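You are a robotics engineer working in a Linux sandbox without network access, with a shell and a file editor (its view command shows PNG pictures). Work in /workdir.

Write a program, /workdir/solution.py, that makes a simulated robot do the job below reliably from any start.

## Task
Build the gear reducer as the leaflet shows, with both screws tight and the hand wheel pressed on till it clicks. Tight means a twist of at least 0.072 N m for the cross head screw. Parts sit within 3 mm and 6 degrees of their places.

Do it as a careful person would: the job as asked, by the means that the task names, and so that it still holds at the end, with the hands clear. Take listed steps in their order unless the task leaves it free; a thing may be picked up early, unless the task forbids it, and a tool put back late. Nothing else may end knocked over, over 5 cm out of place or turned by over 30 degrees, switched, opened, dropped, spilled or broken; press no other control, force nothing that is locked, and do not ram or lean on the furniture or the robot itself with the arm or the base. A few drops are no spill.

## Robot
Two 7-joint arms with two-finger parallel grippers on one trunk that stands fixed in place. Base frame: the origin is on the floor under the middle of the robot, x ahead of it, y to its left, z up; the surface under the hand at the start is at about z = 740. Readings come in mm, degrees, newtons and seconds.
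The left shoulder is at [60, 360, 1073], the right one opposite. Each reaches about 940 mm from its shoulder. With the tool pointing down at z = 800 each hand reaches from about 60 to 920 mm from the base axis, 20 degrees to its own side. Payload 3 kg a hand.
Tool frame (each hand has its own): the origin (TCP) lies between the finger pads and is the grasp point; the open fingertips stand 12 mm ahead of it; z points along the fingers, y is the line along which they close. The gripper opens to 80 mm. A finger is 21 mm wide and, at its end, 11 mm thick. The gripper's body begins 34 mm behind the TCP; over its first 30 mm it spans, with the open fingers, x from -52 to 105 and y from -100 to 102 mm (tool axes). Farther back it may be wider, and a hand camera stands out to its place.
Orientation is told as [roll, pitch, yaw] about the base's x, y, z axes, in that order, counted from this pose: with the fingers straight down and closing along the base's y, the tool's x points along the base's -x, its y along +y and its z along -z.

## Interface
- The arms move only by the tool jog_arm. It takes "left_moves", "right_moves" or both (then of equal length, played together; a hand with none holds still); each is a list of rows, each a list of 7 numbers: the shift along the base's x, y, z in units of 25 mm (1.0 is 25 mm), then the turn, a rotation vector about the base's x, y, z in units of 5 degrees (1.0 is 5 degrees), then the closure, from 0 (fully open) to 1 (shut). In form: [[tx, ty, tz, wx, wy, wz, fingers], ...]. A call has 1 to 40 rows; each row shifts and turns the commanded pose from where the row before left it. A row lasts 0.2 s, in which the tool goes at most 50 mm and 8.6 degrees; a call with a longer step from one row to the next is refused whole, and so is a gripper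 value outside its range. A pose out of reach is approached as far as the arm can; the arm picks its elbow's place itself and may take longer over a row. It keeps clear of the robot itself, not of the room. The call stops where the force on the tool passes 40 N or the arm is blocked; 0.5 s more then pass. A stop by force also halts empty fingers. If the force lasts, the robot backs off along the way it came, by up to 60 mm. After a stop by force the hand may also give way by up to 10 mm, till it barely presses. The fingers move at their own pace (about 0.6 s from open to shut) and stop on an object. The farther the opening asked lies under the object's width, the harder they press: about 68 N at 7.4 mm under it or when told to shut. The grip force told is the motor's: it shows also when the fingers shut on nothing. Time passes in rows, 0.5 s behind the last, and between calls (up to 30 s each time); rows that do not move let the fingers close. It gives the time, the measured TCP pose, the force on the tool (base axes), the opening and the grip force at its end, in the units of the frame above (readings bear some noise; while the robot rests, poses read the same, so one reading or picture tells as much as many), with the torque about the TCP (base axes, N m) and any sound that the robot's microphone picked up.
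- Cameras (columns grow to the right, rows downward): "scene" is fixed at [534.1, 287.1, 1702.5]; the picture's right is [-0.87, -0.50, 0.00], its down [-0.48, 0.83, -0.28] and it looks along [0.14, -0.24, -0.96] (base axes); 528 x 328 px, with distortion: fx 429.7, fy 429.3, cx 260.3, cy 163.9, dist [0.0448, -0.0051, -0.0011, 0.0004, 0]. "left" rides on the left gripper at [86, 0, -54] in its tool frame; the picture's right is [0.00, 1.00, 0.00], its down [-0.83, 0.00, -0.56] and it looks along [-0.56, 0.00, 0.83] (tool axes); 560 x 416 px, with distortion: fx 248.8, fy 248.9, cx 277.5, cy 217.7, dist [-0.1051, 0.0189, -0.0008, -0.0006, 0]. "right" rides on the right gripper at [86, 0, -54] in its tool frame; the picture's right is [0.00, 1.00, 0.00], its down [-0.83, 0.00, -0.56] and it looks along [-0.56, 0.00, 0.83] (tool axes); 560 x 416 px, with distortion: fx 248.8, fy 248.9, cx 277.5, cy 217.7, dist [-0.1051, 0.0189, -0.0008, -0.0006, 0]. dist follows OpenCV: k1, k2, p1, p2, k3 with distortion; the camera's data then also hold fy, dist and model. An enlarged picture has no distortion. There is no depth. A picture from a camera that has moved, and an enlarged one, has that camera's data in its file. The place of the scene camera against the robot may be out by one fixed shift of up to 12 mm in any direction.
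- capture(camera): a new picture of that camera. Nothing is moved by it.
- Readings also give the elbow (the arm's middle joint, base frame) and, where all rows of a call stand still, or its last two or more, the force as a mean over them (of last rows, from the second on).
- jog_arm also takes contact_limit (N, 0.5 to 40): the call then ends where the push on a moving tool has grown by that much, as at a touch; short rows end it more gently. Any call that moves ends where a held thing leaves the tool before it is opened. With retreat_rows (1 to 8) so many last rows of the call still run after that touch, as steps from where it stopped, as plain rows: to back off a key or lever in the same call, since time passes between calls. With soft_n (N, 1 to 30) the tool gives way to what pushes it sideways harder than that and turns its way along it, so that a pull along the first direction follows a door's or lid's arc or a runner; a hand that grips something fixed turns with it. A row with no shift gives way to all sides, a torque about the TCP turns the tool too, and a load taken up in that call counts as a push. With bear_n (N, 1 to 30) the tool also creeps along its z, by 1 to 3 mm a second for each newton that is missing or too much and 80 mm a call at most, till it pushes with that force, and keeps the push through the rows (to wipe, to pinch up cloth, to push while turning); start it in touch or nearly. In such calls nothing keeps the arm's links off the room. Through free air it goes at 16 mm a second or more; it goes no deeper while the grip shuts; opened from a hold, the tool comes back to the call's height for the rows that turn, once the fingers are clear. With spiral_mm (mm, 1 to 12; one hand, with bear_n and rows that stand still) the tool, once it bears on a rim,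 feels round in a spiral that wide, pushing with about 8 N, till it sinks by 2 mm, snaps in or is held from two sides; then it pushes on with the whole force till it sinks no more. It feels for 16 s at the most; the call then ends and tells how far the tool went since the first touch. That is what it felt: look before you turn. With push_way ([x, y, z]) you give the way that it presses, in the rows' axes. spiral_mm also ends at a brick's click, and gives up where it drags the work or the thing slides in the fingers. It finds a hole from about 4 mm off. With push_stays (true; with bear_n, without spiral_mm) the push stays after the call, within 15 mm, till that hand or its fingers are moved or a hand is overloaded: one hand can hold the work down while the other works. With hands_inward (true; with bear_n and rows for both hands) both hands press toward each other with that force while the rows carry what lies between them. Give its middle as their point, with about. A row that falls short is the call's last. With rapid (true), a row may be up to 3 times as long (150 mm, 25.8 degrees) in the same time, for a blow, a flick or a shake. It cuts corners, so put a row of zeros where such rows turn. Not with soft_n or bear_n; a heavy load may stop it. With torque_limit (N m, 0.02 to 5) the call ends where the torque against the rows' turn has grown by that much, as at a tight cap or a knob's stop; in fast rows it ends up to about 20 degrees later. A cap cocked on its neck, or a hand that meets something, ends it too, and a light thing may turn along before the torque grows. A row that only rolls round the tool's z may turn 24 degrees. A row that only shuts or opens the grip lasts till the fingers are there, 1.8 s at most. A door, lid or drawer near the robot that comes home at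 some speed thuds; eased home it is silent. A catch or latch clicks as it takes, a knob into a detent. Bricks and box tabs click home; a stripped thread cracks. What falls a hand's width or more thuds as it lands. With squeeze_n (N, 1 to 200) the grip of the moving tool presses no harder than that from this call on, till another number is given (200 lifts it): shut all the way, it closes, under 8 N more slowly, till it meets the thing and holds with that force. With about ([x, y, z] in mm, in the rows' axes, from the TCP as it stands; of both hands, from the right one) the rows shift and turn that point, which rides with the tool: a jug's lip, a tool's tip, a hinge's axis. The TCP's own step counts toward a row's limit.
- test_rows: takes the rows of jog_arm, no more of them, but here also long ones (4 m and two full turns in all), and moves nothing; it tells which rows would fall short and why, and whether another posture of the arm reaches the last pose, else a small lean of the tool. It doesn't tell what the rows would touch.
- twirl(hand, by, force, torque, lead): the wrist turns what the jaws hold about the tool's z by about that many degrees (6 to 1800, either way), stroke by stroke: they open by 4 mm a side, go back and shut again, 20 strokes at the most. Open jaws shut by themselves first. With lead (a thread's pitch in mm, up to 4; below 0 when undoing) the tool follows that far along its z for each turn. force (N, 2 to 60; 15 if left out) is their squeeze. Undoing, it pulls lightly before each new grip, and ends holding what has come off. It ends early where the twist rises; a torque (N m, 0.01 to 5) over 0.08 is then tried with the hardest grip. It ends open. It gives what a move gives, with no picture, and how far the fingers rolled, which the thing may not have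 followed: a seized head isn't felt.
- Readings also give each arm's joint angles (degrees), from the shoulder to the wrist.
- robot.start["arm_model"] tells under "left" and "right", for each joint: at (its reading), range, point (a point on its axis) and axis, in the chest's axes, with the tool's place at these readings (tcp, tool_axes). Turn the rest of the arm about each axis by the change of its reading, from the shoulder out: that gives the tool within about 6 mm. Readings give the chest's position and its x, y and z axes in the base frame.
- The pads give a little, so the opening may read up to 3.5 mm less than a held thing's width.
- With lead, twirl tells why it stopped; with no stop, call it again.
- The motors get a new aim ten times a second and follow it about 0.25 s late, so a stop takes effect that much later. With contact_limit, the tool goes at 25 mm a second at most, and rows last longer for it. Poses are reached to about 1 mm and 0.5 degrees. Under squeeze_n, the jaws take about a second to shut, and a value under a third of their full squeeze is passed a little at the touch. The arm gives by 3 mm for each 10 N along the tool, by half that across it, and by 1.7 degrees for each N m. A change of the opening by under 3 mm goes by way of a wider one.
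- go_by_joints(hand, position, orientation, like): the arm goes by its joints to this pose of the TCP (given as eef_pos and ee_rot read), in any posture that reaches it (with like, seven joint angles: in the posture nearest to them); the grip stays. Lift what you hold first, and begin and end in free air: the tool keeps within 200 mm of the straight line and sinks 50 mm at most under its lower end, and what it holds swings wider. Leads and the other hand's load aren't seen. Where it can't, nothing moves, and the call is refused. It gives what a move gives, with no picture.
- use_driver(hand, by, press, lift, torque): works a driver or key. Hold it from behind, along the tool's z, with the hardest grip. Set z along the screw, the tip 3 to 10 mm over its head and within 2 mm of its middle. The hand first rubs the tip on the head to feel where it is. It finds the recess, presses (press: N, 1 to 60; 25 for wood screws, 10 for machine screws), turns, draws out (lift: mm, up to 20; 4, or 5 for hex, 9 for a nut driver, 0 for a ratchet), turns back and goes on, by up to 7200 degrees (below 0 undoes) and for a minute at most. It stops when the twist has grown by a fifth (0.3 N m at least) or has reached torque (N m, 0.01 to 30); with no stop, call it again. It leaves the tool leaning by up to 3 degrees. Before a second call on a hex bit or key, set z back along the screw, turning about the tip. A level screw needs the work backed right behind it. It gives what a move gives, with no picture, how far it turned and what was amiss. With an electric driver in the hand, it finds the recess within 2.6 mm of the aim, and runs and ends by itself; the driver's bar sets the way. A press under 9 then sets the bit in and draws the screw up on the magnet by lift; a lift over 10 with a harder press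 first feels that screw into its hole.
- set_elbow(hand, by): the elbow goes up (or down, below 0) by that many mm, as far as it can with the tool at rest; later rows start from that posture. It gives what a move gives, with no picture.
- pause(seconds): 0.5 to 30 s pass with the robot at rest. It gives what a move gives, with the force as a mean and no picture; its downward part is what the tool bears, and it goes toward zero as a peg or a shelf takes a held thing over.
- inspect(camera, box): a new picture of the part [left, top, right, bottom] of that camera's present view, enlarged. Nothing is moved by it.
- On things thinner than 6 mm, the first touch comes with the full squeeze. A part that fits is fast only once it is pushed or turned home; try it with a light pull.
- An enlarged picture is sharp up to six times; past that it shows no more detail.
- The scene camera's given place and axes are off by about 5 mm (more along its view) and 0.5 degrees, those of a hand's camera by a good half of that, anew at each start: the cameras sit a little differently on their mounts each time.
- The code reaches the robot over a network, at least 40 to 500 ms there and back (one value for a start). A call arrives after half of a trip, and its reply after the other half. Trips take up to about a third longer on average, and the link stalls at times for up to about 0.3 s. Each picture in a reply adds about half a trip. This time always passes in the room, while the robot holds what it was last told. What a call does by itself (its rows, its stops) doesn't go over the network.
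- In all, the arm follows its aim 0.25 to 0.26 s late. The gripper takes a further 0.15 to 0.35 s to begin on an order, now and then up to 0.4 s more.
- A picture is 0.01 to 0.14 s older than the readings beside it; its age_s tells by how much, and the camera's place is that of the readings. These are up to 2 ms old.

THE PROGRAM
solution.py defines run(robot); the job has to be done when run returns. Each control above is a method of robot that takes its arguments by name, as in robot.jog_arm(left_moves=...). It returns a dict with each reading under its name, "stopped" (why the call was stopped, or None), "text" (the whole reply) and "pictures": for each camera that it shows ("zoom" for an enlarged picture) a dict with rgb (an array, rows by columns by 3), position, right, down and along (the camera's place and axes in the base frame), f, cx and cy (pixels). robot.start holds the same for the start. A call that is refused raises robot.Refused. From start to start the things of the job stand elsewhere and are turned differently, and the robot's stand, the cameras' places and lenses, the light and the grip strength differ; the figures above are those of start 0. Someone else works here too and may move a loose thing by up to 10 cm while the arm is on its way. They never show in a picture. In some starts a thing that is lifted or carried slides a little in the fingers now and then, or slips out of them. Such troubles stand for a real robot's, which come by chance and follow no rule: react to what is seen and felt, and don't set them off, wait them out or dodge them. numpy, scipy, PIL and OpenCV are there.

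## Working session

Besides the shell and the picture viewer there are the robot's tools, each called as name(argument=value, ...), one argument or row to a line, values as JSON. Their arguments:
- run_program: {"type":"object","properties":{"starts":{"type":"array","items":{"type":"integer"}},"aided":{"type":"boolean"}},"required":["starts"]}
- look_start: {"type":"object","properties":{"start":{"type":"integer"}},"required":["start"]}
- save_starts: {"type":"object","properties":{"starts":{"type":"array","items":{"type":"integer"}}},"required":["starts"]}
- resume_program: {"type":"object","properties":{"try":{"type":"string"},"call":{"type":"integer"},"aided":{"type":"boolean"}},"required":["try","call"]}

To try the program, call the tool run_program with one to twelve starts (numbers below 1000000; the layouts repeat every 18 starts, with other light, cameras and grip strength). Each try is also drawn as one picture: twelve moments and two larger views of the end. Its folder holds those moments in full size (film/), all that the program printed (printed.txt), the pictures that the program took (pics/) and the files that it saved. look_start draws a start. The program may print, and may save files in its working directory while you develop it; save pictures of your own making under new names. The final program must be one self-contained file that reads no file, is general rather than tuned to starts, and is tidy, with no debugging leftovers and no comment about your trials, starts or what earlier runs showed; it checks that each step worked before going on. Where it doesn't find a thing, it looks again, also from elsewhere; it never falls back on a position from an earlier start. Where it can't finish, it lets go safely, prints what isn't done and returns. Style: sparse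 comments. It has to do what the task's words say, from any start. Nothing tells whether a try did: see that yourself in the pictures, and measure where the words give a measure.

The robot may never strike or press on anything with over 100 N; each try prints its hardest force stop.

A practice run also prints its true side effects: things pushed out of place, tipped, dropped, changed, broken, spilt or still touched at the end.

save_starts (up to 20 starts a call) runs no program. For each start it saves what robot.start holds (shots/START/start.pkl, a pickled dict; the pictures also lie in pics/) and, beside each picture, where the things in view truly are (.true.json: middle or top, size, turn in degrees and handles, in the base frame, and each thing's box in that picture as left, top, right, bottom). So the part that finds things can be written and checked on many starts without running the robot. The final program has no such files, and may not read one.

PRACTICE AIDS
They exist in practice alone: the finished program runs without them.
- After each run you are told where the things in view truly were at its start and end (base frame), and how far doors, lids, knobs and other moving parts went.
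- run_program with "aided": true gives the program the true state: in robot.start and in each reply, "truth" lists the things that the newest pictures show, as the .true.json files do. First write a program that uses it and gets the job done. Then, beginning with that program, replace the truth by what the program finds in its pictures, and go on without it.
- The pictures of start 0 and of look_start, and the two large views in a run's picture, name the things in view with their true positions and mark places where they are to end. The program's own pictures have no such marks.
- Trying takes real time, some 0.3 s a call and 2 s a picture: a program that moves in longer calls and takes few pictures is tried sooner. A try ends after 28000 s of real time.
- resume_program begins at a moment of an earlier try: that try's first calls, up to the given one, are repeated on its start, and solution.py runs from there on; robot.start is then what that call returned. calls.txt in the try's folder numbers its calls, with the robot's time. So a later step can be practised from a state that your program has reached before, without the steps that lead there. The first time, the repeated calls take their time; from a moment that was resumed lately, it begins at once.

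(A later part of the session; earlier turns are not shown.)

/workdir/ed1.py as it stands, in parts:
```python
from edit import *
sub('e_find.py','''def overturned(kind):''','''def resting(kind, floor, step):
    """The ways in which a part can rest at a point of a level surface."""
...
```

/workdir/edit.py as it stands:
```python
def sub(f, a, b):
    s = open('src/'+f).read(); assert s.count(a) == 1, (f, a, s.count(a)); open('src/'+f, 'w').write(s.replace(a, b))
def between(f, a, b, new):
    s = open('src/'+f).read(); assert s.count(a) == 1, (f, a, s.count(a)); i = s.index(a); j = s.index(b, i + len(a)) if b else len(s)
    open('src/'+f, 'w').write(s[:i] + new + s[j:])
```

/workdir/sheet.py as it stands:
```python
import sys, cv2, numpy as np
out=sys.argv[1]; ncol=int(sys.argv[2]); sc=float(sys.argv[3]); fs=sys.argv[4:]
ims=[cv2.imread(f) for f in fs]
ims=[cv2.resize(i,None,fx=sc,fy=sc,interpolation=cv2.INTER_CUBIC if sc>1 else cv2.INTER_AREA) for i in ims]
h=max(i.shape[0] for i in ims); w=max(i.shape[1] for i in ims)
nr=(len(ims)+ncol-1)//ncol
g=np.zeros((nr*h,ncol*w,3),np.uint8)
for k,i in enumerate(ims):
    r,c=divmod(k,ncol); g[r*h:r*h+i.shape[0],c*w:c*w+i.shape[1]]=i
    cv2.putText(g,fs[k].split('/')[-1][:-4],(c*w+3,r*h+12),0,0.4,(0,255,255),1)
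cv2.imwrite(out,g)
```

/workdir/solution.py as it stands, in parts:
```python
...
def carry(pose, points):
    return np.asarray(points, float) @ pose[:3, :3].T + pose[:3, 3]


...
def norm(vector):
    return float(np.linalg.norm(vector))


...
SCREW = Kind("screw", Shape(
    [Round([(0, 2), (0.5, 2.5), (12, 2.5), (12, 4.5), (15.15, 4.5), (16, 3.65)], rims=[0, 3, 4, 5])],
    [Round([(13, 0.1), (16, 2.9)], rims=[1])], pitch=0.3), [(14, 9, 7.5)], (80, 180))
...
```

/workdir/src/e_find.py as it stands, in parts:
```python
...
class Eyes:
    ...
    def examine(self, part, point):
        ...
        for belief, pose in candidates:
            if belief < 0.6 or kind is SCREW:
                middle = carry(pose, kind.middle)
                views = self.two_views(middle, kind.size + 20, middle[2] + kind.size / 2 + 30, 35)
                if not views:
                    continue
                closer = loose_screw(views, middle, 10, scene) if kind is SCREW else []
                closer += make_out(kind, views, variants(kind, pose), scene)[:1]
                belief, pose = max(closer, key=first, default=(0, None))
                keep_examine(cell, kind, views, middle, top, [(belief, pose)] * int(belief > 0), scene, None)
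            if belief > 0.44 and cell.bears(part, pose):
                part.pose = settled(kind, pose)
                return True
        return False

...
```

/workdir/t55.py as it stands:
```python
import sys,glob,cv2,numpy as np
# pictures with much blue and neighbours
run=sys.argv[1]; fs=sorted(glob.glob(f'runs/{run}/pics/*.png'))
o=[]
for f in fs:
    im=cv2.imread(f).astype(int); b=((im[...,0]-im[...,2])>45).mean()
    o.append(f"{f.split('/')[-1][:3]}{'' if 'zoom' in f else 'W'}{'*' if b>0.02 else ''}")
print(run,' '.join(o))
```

View /tmp/s1.png

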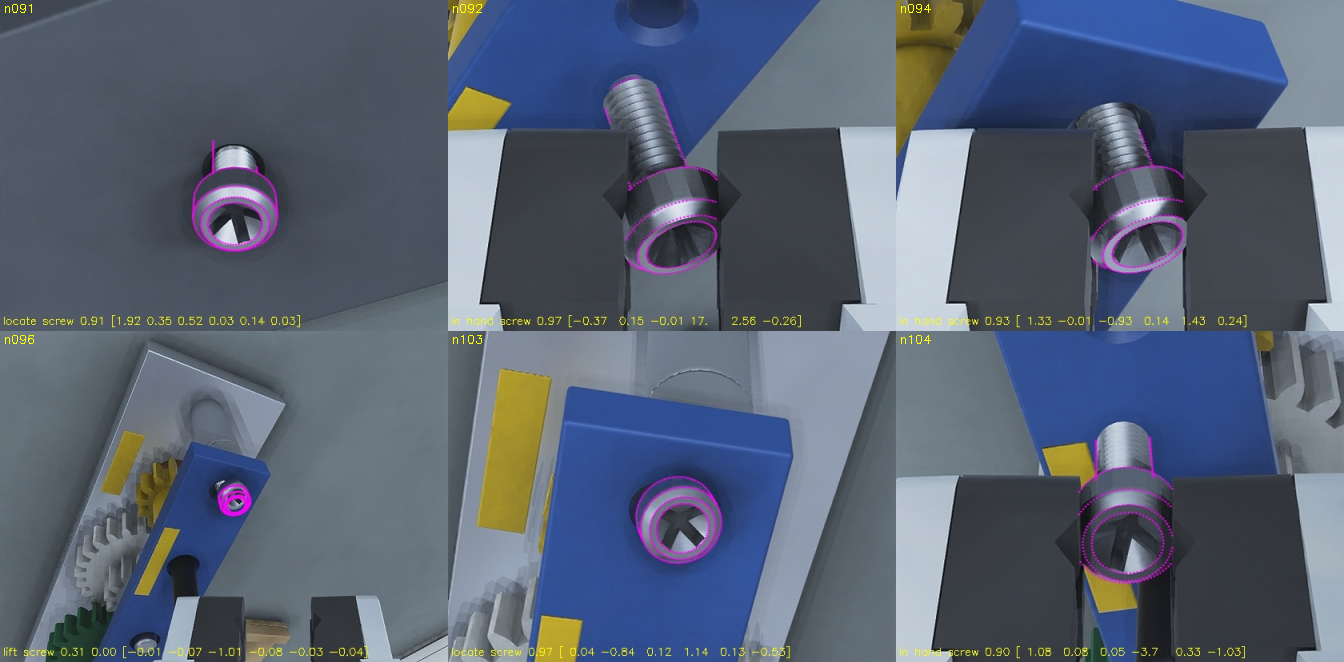

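```bash
cd /workdir && python3 - <<'EOF'
from edit import sub
sub('e_find.py','''                belief, pose = max(closer, key=first, default=(0, None))
''','''                earlier, (belief, pose) = belief, max(closer, key=first, default=(0, pose))
                if kind is not SCREW and belief > 0.33 and norm(carry(pose, kind.middle) - middle) < 4:
                    belief = max(belief, (belief + earlier) / 2)
''')
EOF
python3 strip.py && python3 -m py_compile solution.py && diff clean_v3.py solution.py; sed -n 1,22p solution.py; sed -n '/- the parts/,/^def tool_turn/p' solution.py | head -260; awk 'length>120' solution.py | wc -l; grep -n "#" solution.py | grep -v -- "-----" | cut -c1-170; python3 -m pyflakes solution.py 2>&1 | head
```

```text
unused in lines {'hollow', 'eye'}
unused in lines {'hollow', 'eye'}
2114 lines
1579c1579,1581
<                 belief, pose = max(closer, key=first, default=(0, None))
---
>                 earlier, (belief, pose) = belief, max(closer, key=first, default=(0, pose))
>                 if kind is not SCREW and belief > 0.33 and norm(carry(pose, kind.middle) - middle) < 4:
>                     belief = max(belief, (belief + earlier) / 2)
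import copy
import functools
import itertools

import cv2
import numpy as np
from scipy import ndimage
from scipy.spatial import cKDTree
from scipy.spatial.transform import Rotation

TABLE = 740.0
UP = np.array([0.0, 0.0, 1.0])
DOWNWARD = np.diag([-1.0, 1.0, -1.0])


# ---------------------------------------------------------------- geometry

def rot(vector):
    return Rotation.from_rotvec(np.asarray(vector, float), degrees=True).as_matrix()


def rotvec(matrix):
0
529:        # The edges of a tiny part are easily matched by chance.
592:# Logarithms of lightness, red over green and blue over green, each against the bare table.
1122:                # A lying part whose top points away could not be taken from that side.
1454:        # Of two ways up that look nearly alike, the right one is the likelier.
1646:        # The part's height is better known than the hand's.
1671:            # A few edges prove little, and the part can't have left the gap between the fingers.
1738:        # A picture that makes no sense may end in a numerical error.
1867:            # The hold counts as failed till the fingers have the part.
1944:        # From straight over the base, the bridge would hide it.
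2075:        # The fingertips feel for the bridge and rise off it, lest their rubbing pass for a tight screw.
python3.13: No module named pyflakes
```

```bash
cd /workdir && python3 - <<'EOF'
from edit import sub
sub('e_find.py','''                earlier, (belief, pose) = belief, max(closer, key=first, default=(0, pose))
''','''                earlier = belief
                belief, pose = max(closer, key=first, default=(0, pose))
                # Two looks that agree count together.
''')
s=open('src/a_geom.py').read()
open('src/a_geom.py','w').write('"""Builds the gear reducer: finds the parts with the hand cameras, and fits and checks them one by one."""\n\n'+s)
EOF
python3 strip.py && python3 -m py_compile solution.py && cp solution.py clean_v4.py && diff clean_v3.py solution.py; head -5 solution.py; sed -n 1566,1592p solution.py; grep -n "open(\|truth\|pickle\|note(" solution.py
```

```text
unused in lines {'eye', 'hollow'}
unused in lines {'eye', 'hollow'}
2118 lines
0a1,2
> """Builds the gear reducer: finds the parts with the hand cameras, and fits and checks them one by one."""
> 
1579c1581,1585
<                 belief, pose = max(closer, key=first, default=(0, None))
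---
>                 earlier = belief
>                 belief, pose = max(closer, key=first, default=(0, pose))
>                 # Two looks that agree count together.
>                 if kind is not SCREW and belief > 0.33 and norm(carry(pose, kind.middle) - middle) < 4:
>                     belief = max(belief, (belief + earlier) / 2)
"""Builds the gear reducer: finds the parts with the hand cameras, and fits and checks them one by one."""

import copy
import functools
import itertools
        top = cell.cloud(point, 30 + kind.size / 4)[:, 2].max(initial=TABLE)
        seats = [cell.base.pose @ part.seat.local] if cell.base.known else []
        hunches = [raised(seat, height) for seat in seats for height in np.arange(-3, part.seat.entry, 1.5)
                   if norm((seat[:3, 3] - point)[:2]) < 40]
        guesses = [search(view, kind.sketch, hunches, 2, scene)[0][1] for view in views if hunches]
        candidates = loose_screw(views, point, 38, scene) if kind is SCREW else []
        candidates += make_out(kind, views, guesses + guess_poses(kind, views, point, top, scene), scene)
        for belief, pose in candidates:
            if belief < 0.6 or kind is SCREW:
                middle = carry(pose, kind.middle)
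                views = self.two_views(middle, kind.size + 20, middle[2] + kind.size / 2 + 30, 35)
                if not views:
                    continue
                closer = loose_screw(views, middle, 10, scene) if kind is SCREW else []
                closer += make_out(kind, views, variants(kind, pose), scene)[:1]
                earlier = belief
                belief, pose = max(closer, key=first, default=(0, pose))
                # Two looks that agree count together.
                if kind is not SCREW and belief > 0.33 and norm(carry(pose, kind.middle) - middle) < 4:
                    belief = max(belief, (belief + earlier) / 2)
            if belief > 0.44 and cell.bears(part, pose):
                part.pose = settled(kind, pose)
                return True
        return False

    def identify(self, arm, part, middle, heading):
        """Tells by an enlarged picture whether the part stands at that place."""
```

run_program(
  starts=[608,609,610,611,612,613,614,615],
)

```text
start 608: the program ran to its end; ended at 1011 s after 486 calls; force stops 0; side effects: none; picture: runs/046_start608/film.png
truly, at the start (base frame, mm): reducer base middle [688.0, 63.0, 769.0], turned -57.0 degrees; flanged bush middle [702.0, 223.0, 748.0], turned -93.0 degrees; input shaft middle [896.0, 336.0, 783.0], turned -120.0 degrees; flanged bush middle [712.0, 269.0, 748.0], turned -92.0 degrees; short shaft middle [875.0, 299.0, 774.0], turned -120.0 degrees; flanged bush middle [682.0, 368.0, 748.0], turned -61.0 degrees; short shaft middle [854.0, 261.0, 774.0], turned -120.0 degrees; pinion gear middle [575.0, 174.0, 757.0], turned -65.0 degrees; double gear middle [602.0, 301.0, 757.0], turned -74.0 degrees; gear spacer middle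 [694.0, -97.0, 747.0], turned -119.0 degrees; output gear middle [626.0, -216.0, 751.0], turned -59.0 degrees; bearing bridge middle [852.0, 16.0, 758.0], turned -102.0 degrees; cross head screw middle [833.0, 224.0, 757.0], turned -120.0 degrees; cross head screw middle [811.0, 186.0, 757.0], turned -120.0 degrees; hand wheel middle [705.0, -141.0, 749.0], turned -94.0 degrees; cross screwdriver middle [797.0, -316.0, 755.0], turned 14.0 degrees
truly, at the end (base frame, mm): reducer base middle [688.0, 65.0, 769.0], turned -59.0 degrees; flanged bush middle [663.0, 105.0, 754.0], turned -118.0 degrees; input shaft middle [663.0, 105.0, 789.0], turned -176.0 degrees; flanged bush middle [684.0, 70.0, 754.0], turned -102.0 degrees; short shaft middle [684.0, 70.0, 780.0], turned -58.0 degrees; flanged bush middle [706.0, 35.0, 754.0], turned -59.0 degrees; short shaft middle [706.0, 35.0, 780.0], turned -119.0 degrees; pinion gear middle [663.0, 105.0, 780.0], turned -53.0 degrees; double gear middle [684.0, 70.0, 779.0], turned -118.0 degrees; gear spacer middle [706.0, 35.0, 768.0], turned -107.0 degrees; output gear middle [706.0, 35.0, 786.0], turned 1.0 degrees; bearing bridge middle [688.0, 65.0, 803.0], turned -59.0 degrees; cross head screw middle [646.0, 133.0, 803.0], turned -167.0 degrees; cross head screw middle [729.0, -4.0, 803.0], turned 168.0 degrees; hand wheel middle [663.0, 105.0, 823.0], turned -74.0 degrees; cross screwdriver middle [797.0, -316.0, 755.0], turned 14.0 degrees
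The reducer is built.

start 609: the program ran to its end; ended at 1141 s after 512 calls; force stops 0; side effects: none; picture: runs/046_start609/film.png
truly, at the start (base frame, mm): reducer base middle [661.0, 57.0, 769.0], turned -111.0 degrees; flanged bush middle [749.0, 192.0, 748.0], turned -95.0 degrees; input shaft middle [811.0, 357.0, 783.0], turned -60.0 degrees; flanged bush middle [683.0, 250.0, 748.0], turned -85.0 degrees; short shaft middle [833.0, 320.0, 774.0], turned -60.0 degrees; flanged bush middle [704.0, 208.0, 748.0], turned -80.0 degrees; short shaft middle [854.0, 283.0, 774.0], turned -60.0 degrees; pinion gear middle [613.0, 256.0, 757.0], turned -54.0 degrees; double gear middle [661.0, 333.0, 757.0], turned -113.0 degrees; gear spacer middle [659.0, -112.0, 747.0], turned -67.0 degrees; output gear middle [664.0, -194.0, 751.0], turned -128.0 degrees; bearing bridge middle [840.0, 61.0, 758.0], turned -90.0 degrees; hand wheel middle [761.0, -91.0, 749.0], turned -78.0 degrees
truly, at the end (base frame, mm): reducer base middle [662.0, 56.0, 769.0], turned -110.0 degrees; flanged bush middle [678.0, 100.0, 754.0], turned -4.0 degrees; input shaft middle [678.0, 100.0, 789.0], turned -64.0 degrees; flanged bush middle [650.0, 24.0, 754.0], turned -116.0 degrees; short shaft middle [664.0, 62.0, 780.0], turned -97.0 degrees; flanged bush middle [664.0, 62.0, 754.0], turned -100.0 degrees; short shaft middle [650.0, 24.0, 780.0], turned -116.0 degrees; pinion gear middle [678.0, 100.0, 779.0], turned -60.0 degrees; double gear middle [664.0, 62.0, 779.0], turned -151.0 degrees; gear spacer middle [650.0, 24.0, 768.0], turned -58.0 degrees; output gear middle [650.0, 24.0, 786.0], turned -116.0 degrees; bearing bridge middle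 [662.0, 56.0, 803.0], turned -110.0 degrees; cross head screw middle [689.0, 131.0, 803.0], turned -140.0 degrees; cross head screw middle [634.0, -19.0, 803.0], turned -113.0 degrees; hand wheel middle [678.0, 100.0, 823.0], turned -58.0 degrees; cross screwdriver middle [720.0, -329.0, 755.0], turned 20.0 degrees
Trying again: the bush did not go home.
Trying again: the output gear is not where it was.
The reducer is built.

start 610: the program ran to its end; ended at 1391 s after 609 calls; force stops 0; side effects: none; picture: runs/046_start610/film.png
truly, at the start (base frame, mm): reducer base middle [710.0, 43.0, 769.0], turned -80.0 degrees; flanged bush middle [618.0, 138.0, 748.0], turned -127.0 degrees; input shaft middle [792.0, 375.0, 783.0], turned -69.0 degrees; flanged bush middle [692.0, 306.0, 748.0], turned -107.0 degrees; short shaft middle [808.0, 335.0, 774.0], turned -69.0 degrees; flanged bush middle [716.0, 235.0, 748.0], turned -56.0 degrees; short shaft middle [824.0, 295.0, 774.0], turned -69.0 degrees; pinion gear middle [567.0, 222.0, 757.0], turned -94.0 degrees; double gear middle [626.0, 306.0, 757.0], turned -121.0 degrees; gear spacer middle [784.0, 9.0, 747.0], turned -102.0 degrees; output gear middle [589.0, -119.0, 751.0], turned -121.0 degrees; bearing bridge middle [866.0, -2.0, 758.0], turned -107.0 degrees; cross head screw middle [839.0, 255.0, 757.0], turned -69.0 degrees; cross head screw middle [855.0, 215.0, 757.0], turned -69.0 degrees; hand wheel middle [721.0, -195.0, 749.0], turned -104.0 degrees; cross screwdriver middle [665.0, -330.0, 755.0], turned 16.0 degrees
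truly, at the end (base frame, mm): reducer base middle [712.0, 42.0, 769.0], turned -82.0 degrees; flanged bush middle [705.0, 88.0, 754.0], turned -141.0 degrees; input shaft middle [705.0, 88.0, 789.0], turned -109.0 degrees; flanged bush middle [717.0, 8.0, 754.0], turned -170.0 degrees; short shaft middle [711.0, 48.0, 780.0], turned -78.0 degrees; short shaft middle [717.0, 8.0, 780.0], turned -80.0 degrees; pinion gear middle [705.0, 88.0, 780.0], turned -105.0 degrees; double gear middle [711.0, 48.0, 779.0], turned -139.0 degrees; gear spacer middle [717.0, 8.0, 768.0], turned -40.0 degrees; output gear middle [717.0, 8.0, 786.0], turned -79.0 degrees; bearing bridge middle [713.0, 42.0, 803.0], turned -82.0 degrees; cross head screw middle [700.0, 121.0, 803.0], turned 55.0 degrees; cross head screw middle [724.0, -37.0, 803.0], turned -125.0 degrees; hand wheel middle [706.0, 88.0, 823.0], turned -85.0 degrees; cross screwdriver middle [665.0, -330.0, 755.0], turned 16.0 degrees
Trying again: the screw is not seen in its place.
Trying again: the screw is not seen in its place.
The reducer is built.

start 611: the program ran to its end; ended at 1021 s after 482 calls; force stops 1, the hardest at 40 N; side effects: none; picture: runs/046_start611/film.png
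truly, at the start (base frame, mm): reducer base middle [702.0, 72.0, 769.0], turned -63.0 degrees; flanged bush middle [723.0, 216.0, 748.0], turned -120.0 degrees; input shaft middle [814.0, 393.0, 783.0], turned -87.0 degrees; flanged bush middle [813.0, 165.0, 748.0], turned -94.0 degrees; short shaft middle [816.0, 350.0, 774.0], turned -87.0 degrees; flanged bush middle [728.0, 327.0, 748.0], turned -122.0 degrees; short shaft middle [818.0, 307.0, 774.0], turned -87.0 degrees; pinion gear middle [576.0, 139.0, 757.0], turned -125.0 degrees; double gear middle [605.0, 298.0, 757.0], turned -111.0 degrees; gear spacer middle [697.0, -92.0, 747.0], turned -75.0 degrees; output gear middle [661.0, -194.0, 751.0], turned -99.0 degrees; bearing bridge middle [820.0, 22.0, 758.0], turned -92.0 degrees; hand wheel middle [753.0, -114.0, 749.0], turned -123.0 degrees; cross screwdriver middle [711.0, -306.0, 755.0], turned -23.0 degrees
truly, at the end (base frame, mm): reducer base middle [702.0, 73.0, 769.0], turned -65.0 degrees; flanged bush middle [700.0, 79.0, 754.0], turned -125.0 degrees; input shaft middle [683.0, 115.0, 789.0], turned -109.0 degrees; flanged bush middle [683.0, 115.0, 754.0], turned -92.0 degrees; short shaft middle [700.0, 79.0, 780.0], turned -125.0 degrees; flanged bush middle [717.0, 42.0, 754.0], turned -179.0 degrees; short shaft middle [717.0, 42.0, 780.0], turned -119.0 degrees; pinion gear middle [683.0, 115.0, 779.0], turned -109.0 degrees; double gear middle [700.0, 79.0, 779.0], turned -125.0 degrees; gear spacer middle [717.0, 42.0, 768.0], turned -40.0 degrees; output gear middle [717.0, 42.0, 786.0], turned -60.0 degrees; bearing bridge middle [703.0, 73.0, 803.0], turned -65.0 degrees; cross head screw middle [668.0, 146.0, 803.0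], turned -159.0 degrees; cross head screw middle [737.0, 1.0, 803.0], turned -158.0 degrees; hand wheel middle [683.0, 115.0, 823.0], turned -108.0 degrees; cross screwdriver middle [711.0, -306.0, 755.0], turned -23.0 degrees
The reducer is built.

start 612: the program ran to its end; ended at 1109 s after 486 calls; force stops 0; side effects: none; picture: runs/046_start612/film.png
truly, at the start (base frame, mm): reducer base middle [664.0, 53.0, 769.0], turned -68.0 degrees; flanged bush middle [776.0, 175.0, 748.0], turned -91.0 degrees; input shaft middle [786.0, 423.0, 783.0], turned -89.0 degrees; flanged bush middle [699.0, 258.0, 748.0], turned -72.0 degrees; short shaft middle [787.0, 380.0, 774.0], turned -89.0 degrees; flanged bush middle [722.0, 354.0, 748.0], turned -96.0 degrees; short shaft middle [788.0, 337.0, 774.0], turned -89.0 degrees; pinion gear middle [630.0, 214.0, 757.0], turned -68.0 degrees; double gear middle [627.0, 293.0, 757.0], turned -77.0 degrees; gear spacer middle [631.0, -163.0, 747.0], turned -53.0 degrees; output gear middle [597.0, -226.0, 751.0], turned -82.0 degrees; bearing bridge middle [799.0, -17.0, 758.0], turned -67.0 degrees; cross head screw middle [789.0, 294.0, 757.0], turned -89.0 degrees; cross head screw middle [790.0, 251.0, 757.0], turned -89.0 degrees; hand wheel middle [732.0, -154.0, 749.0], turned -80.0 degrees; bridge rest middle [799.0, -17.0, 747.0], turned -67.0 degrees
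truly, at the end (base frame, mm): reducer base middle [664.0, 54.0, 769.0], turned -70.0 degrees; flanged bush middle [647.0, 97.0, 754.0], turned -99.0 degrees; input shaft middle [647.0, 97.0, 789.0], turned -125.0 degrees; flanged bush middle [662.0, 59.0, 754.0], turned -100.0 degrees; short shaft middle [662.0, 59.0, 780.0], turned -130.0 degrees; flanged bush middle [675.0, 21.0, 754.0], turned 171.0 degrees; short shaft middle [676.0, 21.0, 780.0], turned -129.0 degrees; pinion gear middle [647.0, 97.0, 780.0], turned -61.0 degrees; double gear middle [662.0, 59.0, 779.0], turned -130.0 degrees; gear spacer middle [675.0, 21.0, 768.0], turned -13.0 degrees; output gear middle [676.0, 21.0, 786.0], turned -65.0 degrees; bearing bridge middle [664.0, 53.0, 803.0], turned -70.0 degrees; cross head screw middle [636.0, 129.0, 803.0], turned -154.0 degrees; cross head screw middle [691.0, -21.0, 803.0], turned -166.0 degrees; hand wheel middle [648.0, 97.0, 823.0], turned -60.0 degrees; cross screwdriver middle [786.0, -331.0, 755.0], turned -20.0 degrees
The reducer is built.

start 613: the program ran to its end; ended at 1075 s after 494 calls; force stops 0; side effects: none; picture: runs/046_start613/film.png
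truly, at the start (base frame, mm): reducer base middle [708.0, 22.0, 769.0], turned -78.0 degrees; flanged bush middle [724.0, 213.0, 748.0], turned -91.0 degrees; input shaft middle [830.0, 387.0, 783.0], turned -68.0 degrees; flanged bush middle [743.0, 161.0, 748.0], turned -81.0 degrees; short shaft middle [846.0, 347.0, 774.0], turned -68.0 degrees; flanged bush middle [713.0, 277.0, 748.0], turned -104.0 degrees; short shaft middle [863.0, 307.0, 774.0], turned -68.0 degrees; pinion gear middle [574.0, 84.0, 757.0], turned -119.0 degrees; double gear middle [671.0, 350.0, 757.0], turned -95.0 degrees; gear spacer middle [578.0, -92.0, 747.0], turned -67.0 degrees; output gear middle [646.0, -205.0, 751.0], turned -117.0 degrees; bearing bridge middle [862.0, 38.0, 758.0], turned -103.0 degrees; hand wheel middle [622.0, -45.0, 749.0], turned -75.0 degrees
truly, at the end (base frame, mm): reducer base middle [708.0, 21.0, 769.0], turned -79.0 degrees; flanged bush middle [707.0, 27.0, 754.0], turned -109.0 degrees; input shaft middle [700.0, 67.0, 789.0], turned -90.0 degrees; flanged bush middle [700.0, 66.0, 754.0], turned -120.0 degrees; short shaft middle [707.0, 27.0, 780.0], turned -79.0 degrees; flanged bush middle [715.0, -13.0, 754.0], turned -139.0 degrees; short shaft middle [715.0, -13.0, 780.0], turned -88.0 degrees; pinion gear middle [700.0, 66.0, 779.0], turned -150.0 degrees; double gear middle [707.0, 27.0, 780.0], turned -139.0 degrees; gear spacer middle [714.0, -12.0, 768.0], turned -62.0 degrees; output gear middle [715.0, -13.0, 786.0], turned -88.0 degrees; bearing bridge middle [709.0, 21.0, 803.0], turned -79.0 degrees; cross head screw middle [694.0, 100.0, 803.0], turned -130.0 degrees; cross head screw middle [723.0, -58.0, 803.0],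 turned -127.0 degrees; hand wheel middle [700.0, 67.0, 823.0], turned -74.0 degrees
The reducer is built.

start 614: the program ran to its end; ended at 1026 s after 501 calls; force stops 0; side effects: none; picture: runs/046_start614/film.png
truly, at the start (base frame, mm): reducer base middle [653.0, 52.0, 769.0], turned -69.0 degrees; flanged bush middle [868.0, 102.0, 748.0], turned -91.0 degrees; input shaft middle [781.0, 324.0, 783.0], turned -89.0 degrees; flanged bush middle [856.0, 218.0, 748.0], turned -123.0 degrees; short shaft middle [782.0, 281.0, 774.0], turned -89.0 degrees; flanged bush middle [603.0, 365.0, 748.0], turned -69.0 degrees; short shaft middle [782.0, 238.0, 774.0], turned -89.0 degrees; pinion gear middle [662.0, 241.0, 757.0], turned -84.0 degrees; double gear middle [612.0, 305.0, 757.0], turned -88.0 degrees; gear spacer middle [656.0, -151.0, 747.0], turned -77.0 degrees; output gear middle [589.0, -187.0, 751.0], turned -95.0 degrees; bearing bridge middle [848.0, -44.0, 758.0], turned -93.0 degrees; cross head screw middle [783.0, 195.0, 757.0], turned -89.0 degrees; cross head screw middle [783.0, 152.0, 757.0], turned -89.0 degrees; hand wheel middle [708.0, -164.0, 749.0], turned -55.0 degrees; cross screwdriver middle [835.0, -319.0, 755.0], turned 11.0 degrees
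truly, at the end (base frame, mm): reducer base middle [656.0, 59.0, 769.0], turned -73.0 degrees; flanged bush middle [643.0, 104.0, 754.0], turned 55.0 degrees; input shaft middle [643.0, 104.0, 789.0], turned -125.0 degrees; flanged bush middle [655.0, 65.0, 754.0], turned -52.0 degrees; short shaft middle [655.0, 65.0, 780.0], turned -131.0 degrees; flanged bush middle [666.0, 26.0, 754.0], turned -74.0 degrees; short shaft middle [666.0, 26.0, 780.0], turned -133.0 degrees; pinion gear middle [643.0, 104.0, 779.0], turned -123.0 degrees; double gear middle [655.0, 65.0, 779.0], turned -131.0 degrees; gear spacer middle [666.0, 27.0, 768.0], turned -50.0 degrees; output gear middle [667.0, 26.0, 786.0], turned -71.0 degrees; bearing bridge middle [657.0, 59.0, 803.0], turned -73.0 degrees; cross head screw middle [633.0, 136.0, 803.0], turned -133.0 degrees; cross head screw middle [679.0, -17.0, 803.0], turned -165.0 degrees; hand wheel middle [643.0, 104.0, 823.0], turned -37.0 degrees
Trying again: the fingers have no proper hold of the screw.
The reducer is built.

start 615: the program ran to its end; ended at 1160 s after 489 calls; force stops 0; side effects: none; picture: runs/046_start615/film.png
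truly, at the start (base frame, mm): reducer base middle [697.0, 61.0, 769.0], turned -88.0 degrees; flanged bush middle [744.0, 208.0, 748.0], turned -100.0 degrees; input shaft middle [822.0, 394.0, 783.0], turned -94.0 degrees; flanged bush middle [727.0, 254.0, 748.0], turned -101.0 degrees; short shaft middle [819.0, 351.0, 774.0], turned -94.0 degrees; flanged bush middle [731.0, 341.0, 748.0], turned -54.0 degrees; short shaft middle [816.0, 308.0, 774.0], turned -94.0 degrees; pinion gear middle [597.0, 223.0, 757.0], turned -115.0 degrees; double gear middle [646.0, 295.0, 757.0], turned -100.0 degrees; gear spacer middle [761.0, -152.0, 747.0], turned -106.0 degrees; output gear middle [593.0, -151.0, 751.0], turned -112.0 degrees; bearing bridge middle [819.0, 42.0, 758.0], turned -85.0 degrees; cross head screw middle [813.0, 265.0, 757.0], turned -94.0 degrees; hand wheel middle [681.0, -194.0, 749.0], turned -76.0 degrees; cross screwdriver middle [672.0, -347.0, 755.0], turned -23.0 degrees; shaft holder middle [816.0, 309.0, 748.0], turned -94.0 degrees
truly, at the end (base frame, mm): reducer base middle [697.0, 65.0, 769.0], turned -90.0 degrees; flanged bush middle [697.0, 111.0, 754.0], turned -102.0 degrees; input shaft middle [697.0, 111.0, 789.0], turned -102.0 degrees; flanged bush middle [697.0, 71.0, 754.0], turned -99.0 degrees; short shaft middle [697.0, 71.0, 780.0], turned -151.0 degrees; flanged bush middle [697.0, 30.0, 754.0], turned -130.0 degrees; short shaft middle [697.0, 30.0, 780.0], turned -100.0 degrees; pinion gear middle [697.0, 111.0, 780.0], turned -105.0 degrees; double gear middle [697.0, 71.0, 779.0], turned -150.0 degrees; gear spacer middle [697.0, 30.0, 768.0], turned -107.0 degrees; output gear middle [697.0, 31.0,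 786.0], turned -99.0 degrees; bearing bridge middle [697.0, 65.0, 803.0], turned -90.0 degrees; cross head screw middle [697.0, 145.0, 803.0], turned -156.0 degrees; cross head screw middle [697.0, -15.0, 803.0], turned -158.0 degrees; hand wheel middle [697.0, 111.0, 823.0], turned -54.0 degrees; cross screwdriver middle [672.0, -347.0, 755.0], turned -23.0 degrees
The reducer is built.
```

```bash
cd /workdir && python3 t55.py 046_start610 | cut -c1-1200; awk '$4!="jog_arm"{printf "%s:%d ",$1,$2}' runs/046_start610/calls.txt | cut -c400-1500
```

```text
046_start610 000W 000W 000W 003 007* 011W 012 013* 014 015 017 018 019 020 023W 027W 028 029 032W 034W 035 040* 048* 059 067 068 073 077 081 089 090 097 101 103 111 112 117 120 123 131 132 136 139 140 143 151 152 157 160 161 163 171 172 176 180 181 184 191 192 198 201 204 212 213 218 221 224 231 232 233 240 243 247 254 255 256 263 266 268* 277* 278* 283* 286* 290 297* 298* 302* 305* 308 315* 316* 320* 323* 326* 367* 370W* 372* 374* 377* 379* 381* 392W 394 396 398 400 403 411* 412* 416* 419* 422W* 424* 427* 429* 431* 433* 441* 442* 446* 449* 451* 496* 499* 592* 595* 645* 648 656* 657* 664*
:353 172:359 179:379 180:380 185:392 188:397 190:403 197:421 198:422 199:423 205:435 208:439 211:450 218:467 219:468 220:469 226:480 229:485 231:491 239:506 240:506 245:517 248:521 251:532 258:544 259:544 263:552 266:556 268:560 275:573 276:574 280:581 283:585 285:590 324:680 327:686 329:688 331:690 333:722 335:724 337:753 347:774 349:777 351:779 353:794 355:796 357:810 365:827 366:827 370:834 373:838 376:848 378:851 380:853 382:883 384:885 386:897 393:909 394:914 398:923 401:927 403:932 446:1030 449:1041 538:1238 541:1248 590:1348 593:1358 600:1371 601:1371 608:1384 
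```

View /workdir/runs/046_start610/film.png

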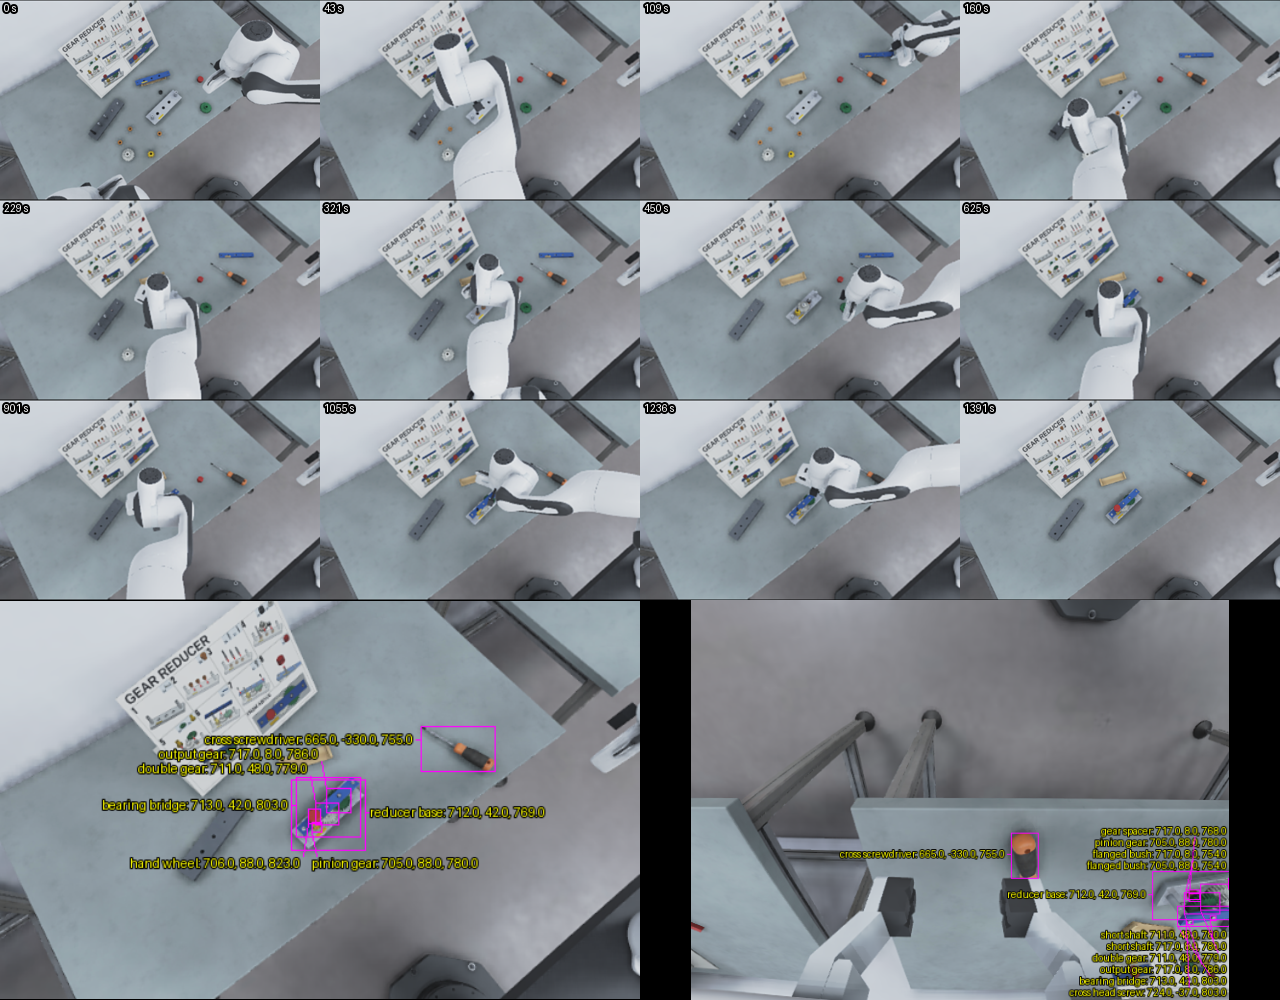

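```bash
cd /workdir && P=runs/046_start610/pics && python3 sheet.py /tmp/s1.png 4 0.6 $P/297_zoom.png $P/302_zoom.png $P/305_zoom.png $P/326_zoom.png $P/367_zoom.png $P/381_zoom.png $P/411_zoom.png $P/416_zoom.png $P/419_zoom.png $P/433_zoom.png $P/449_zoom.png $P/645_zoom.png
```

```text
(no output)
```

View /tmp/s1.png

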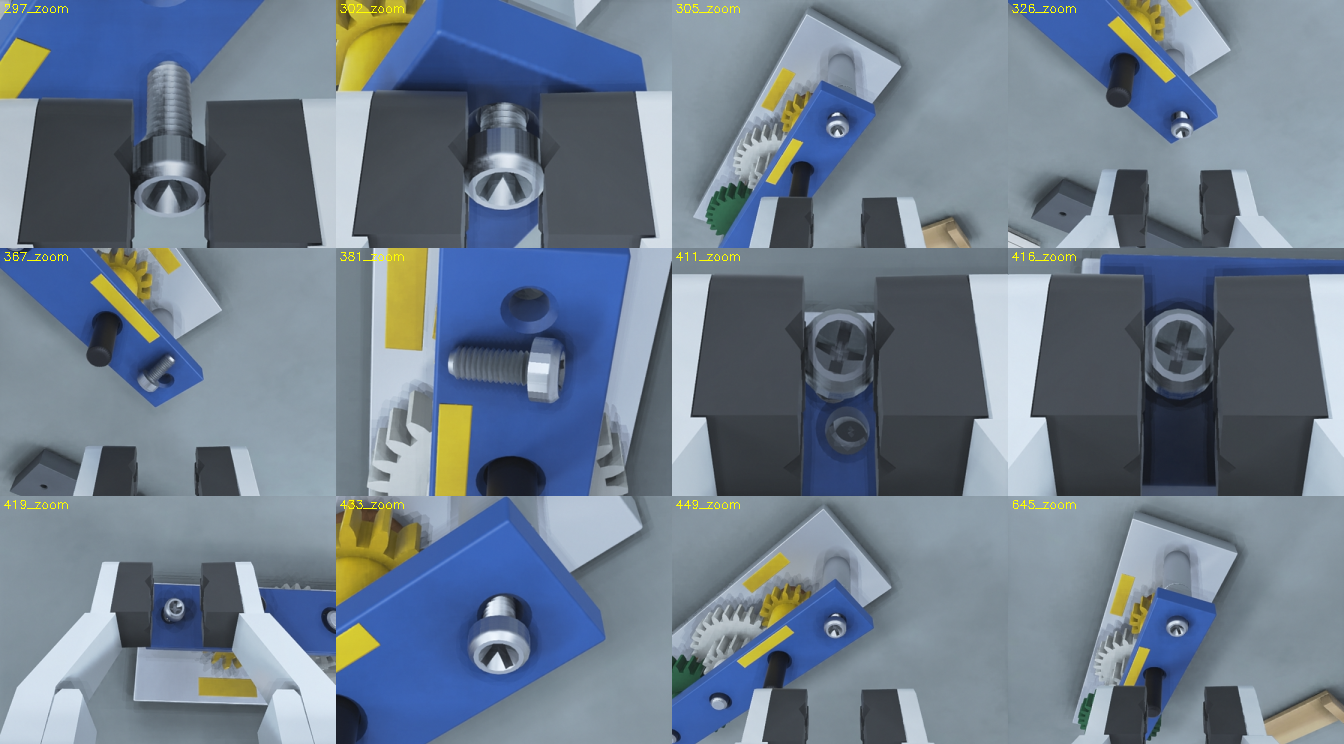

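```bash
cd /workdir && cmp solution.py clean_v4.py && echo same
```

```text
same
```

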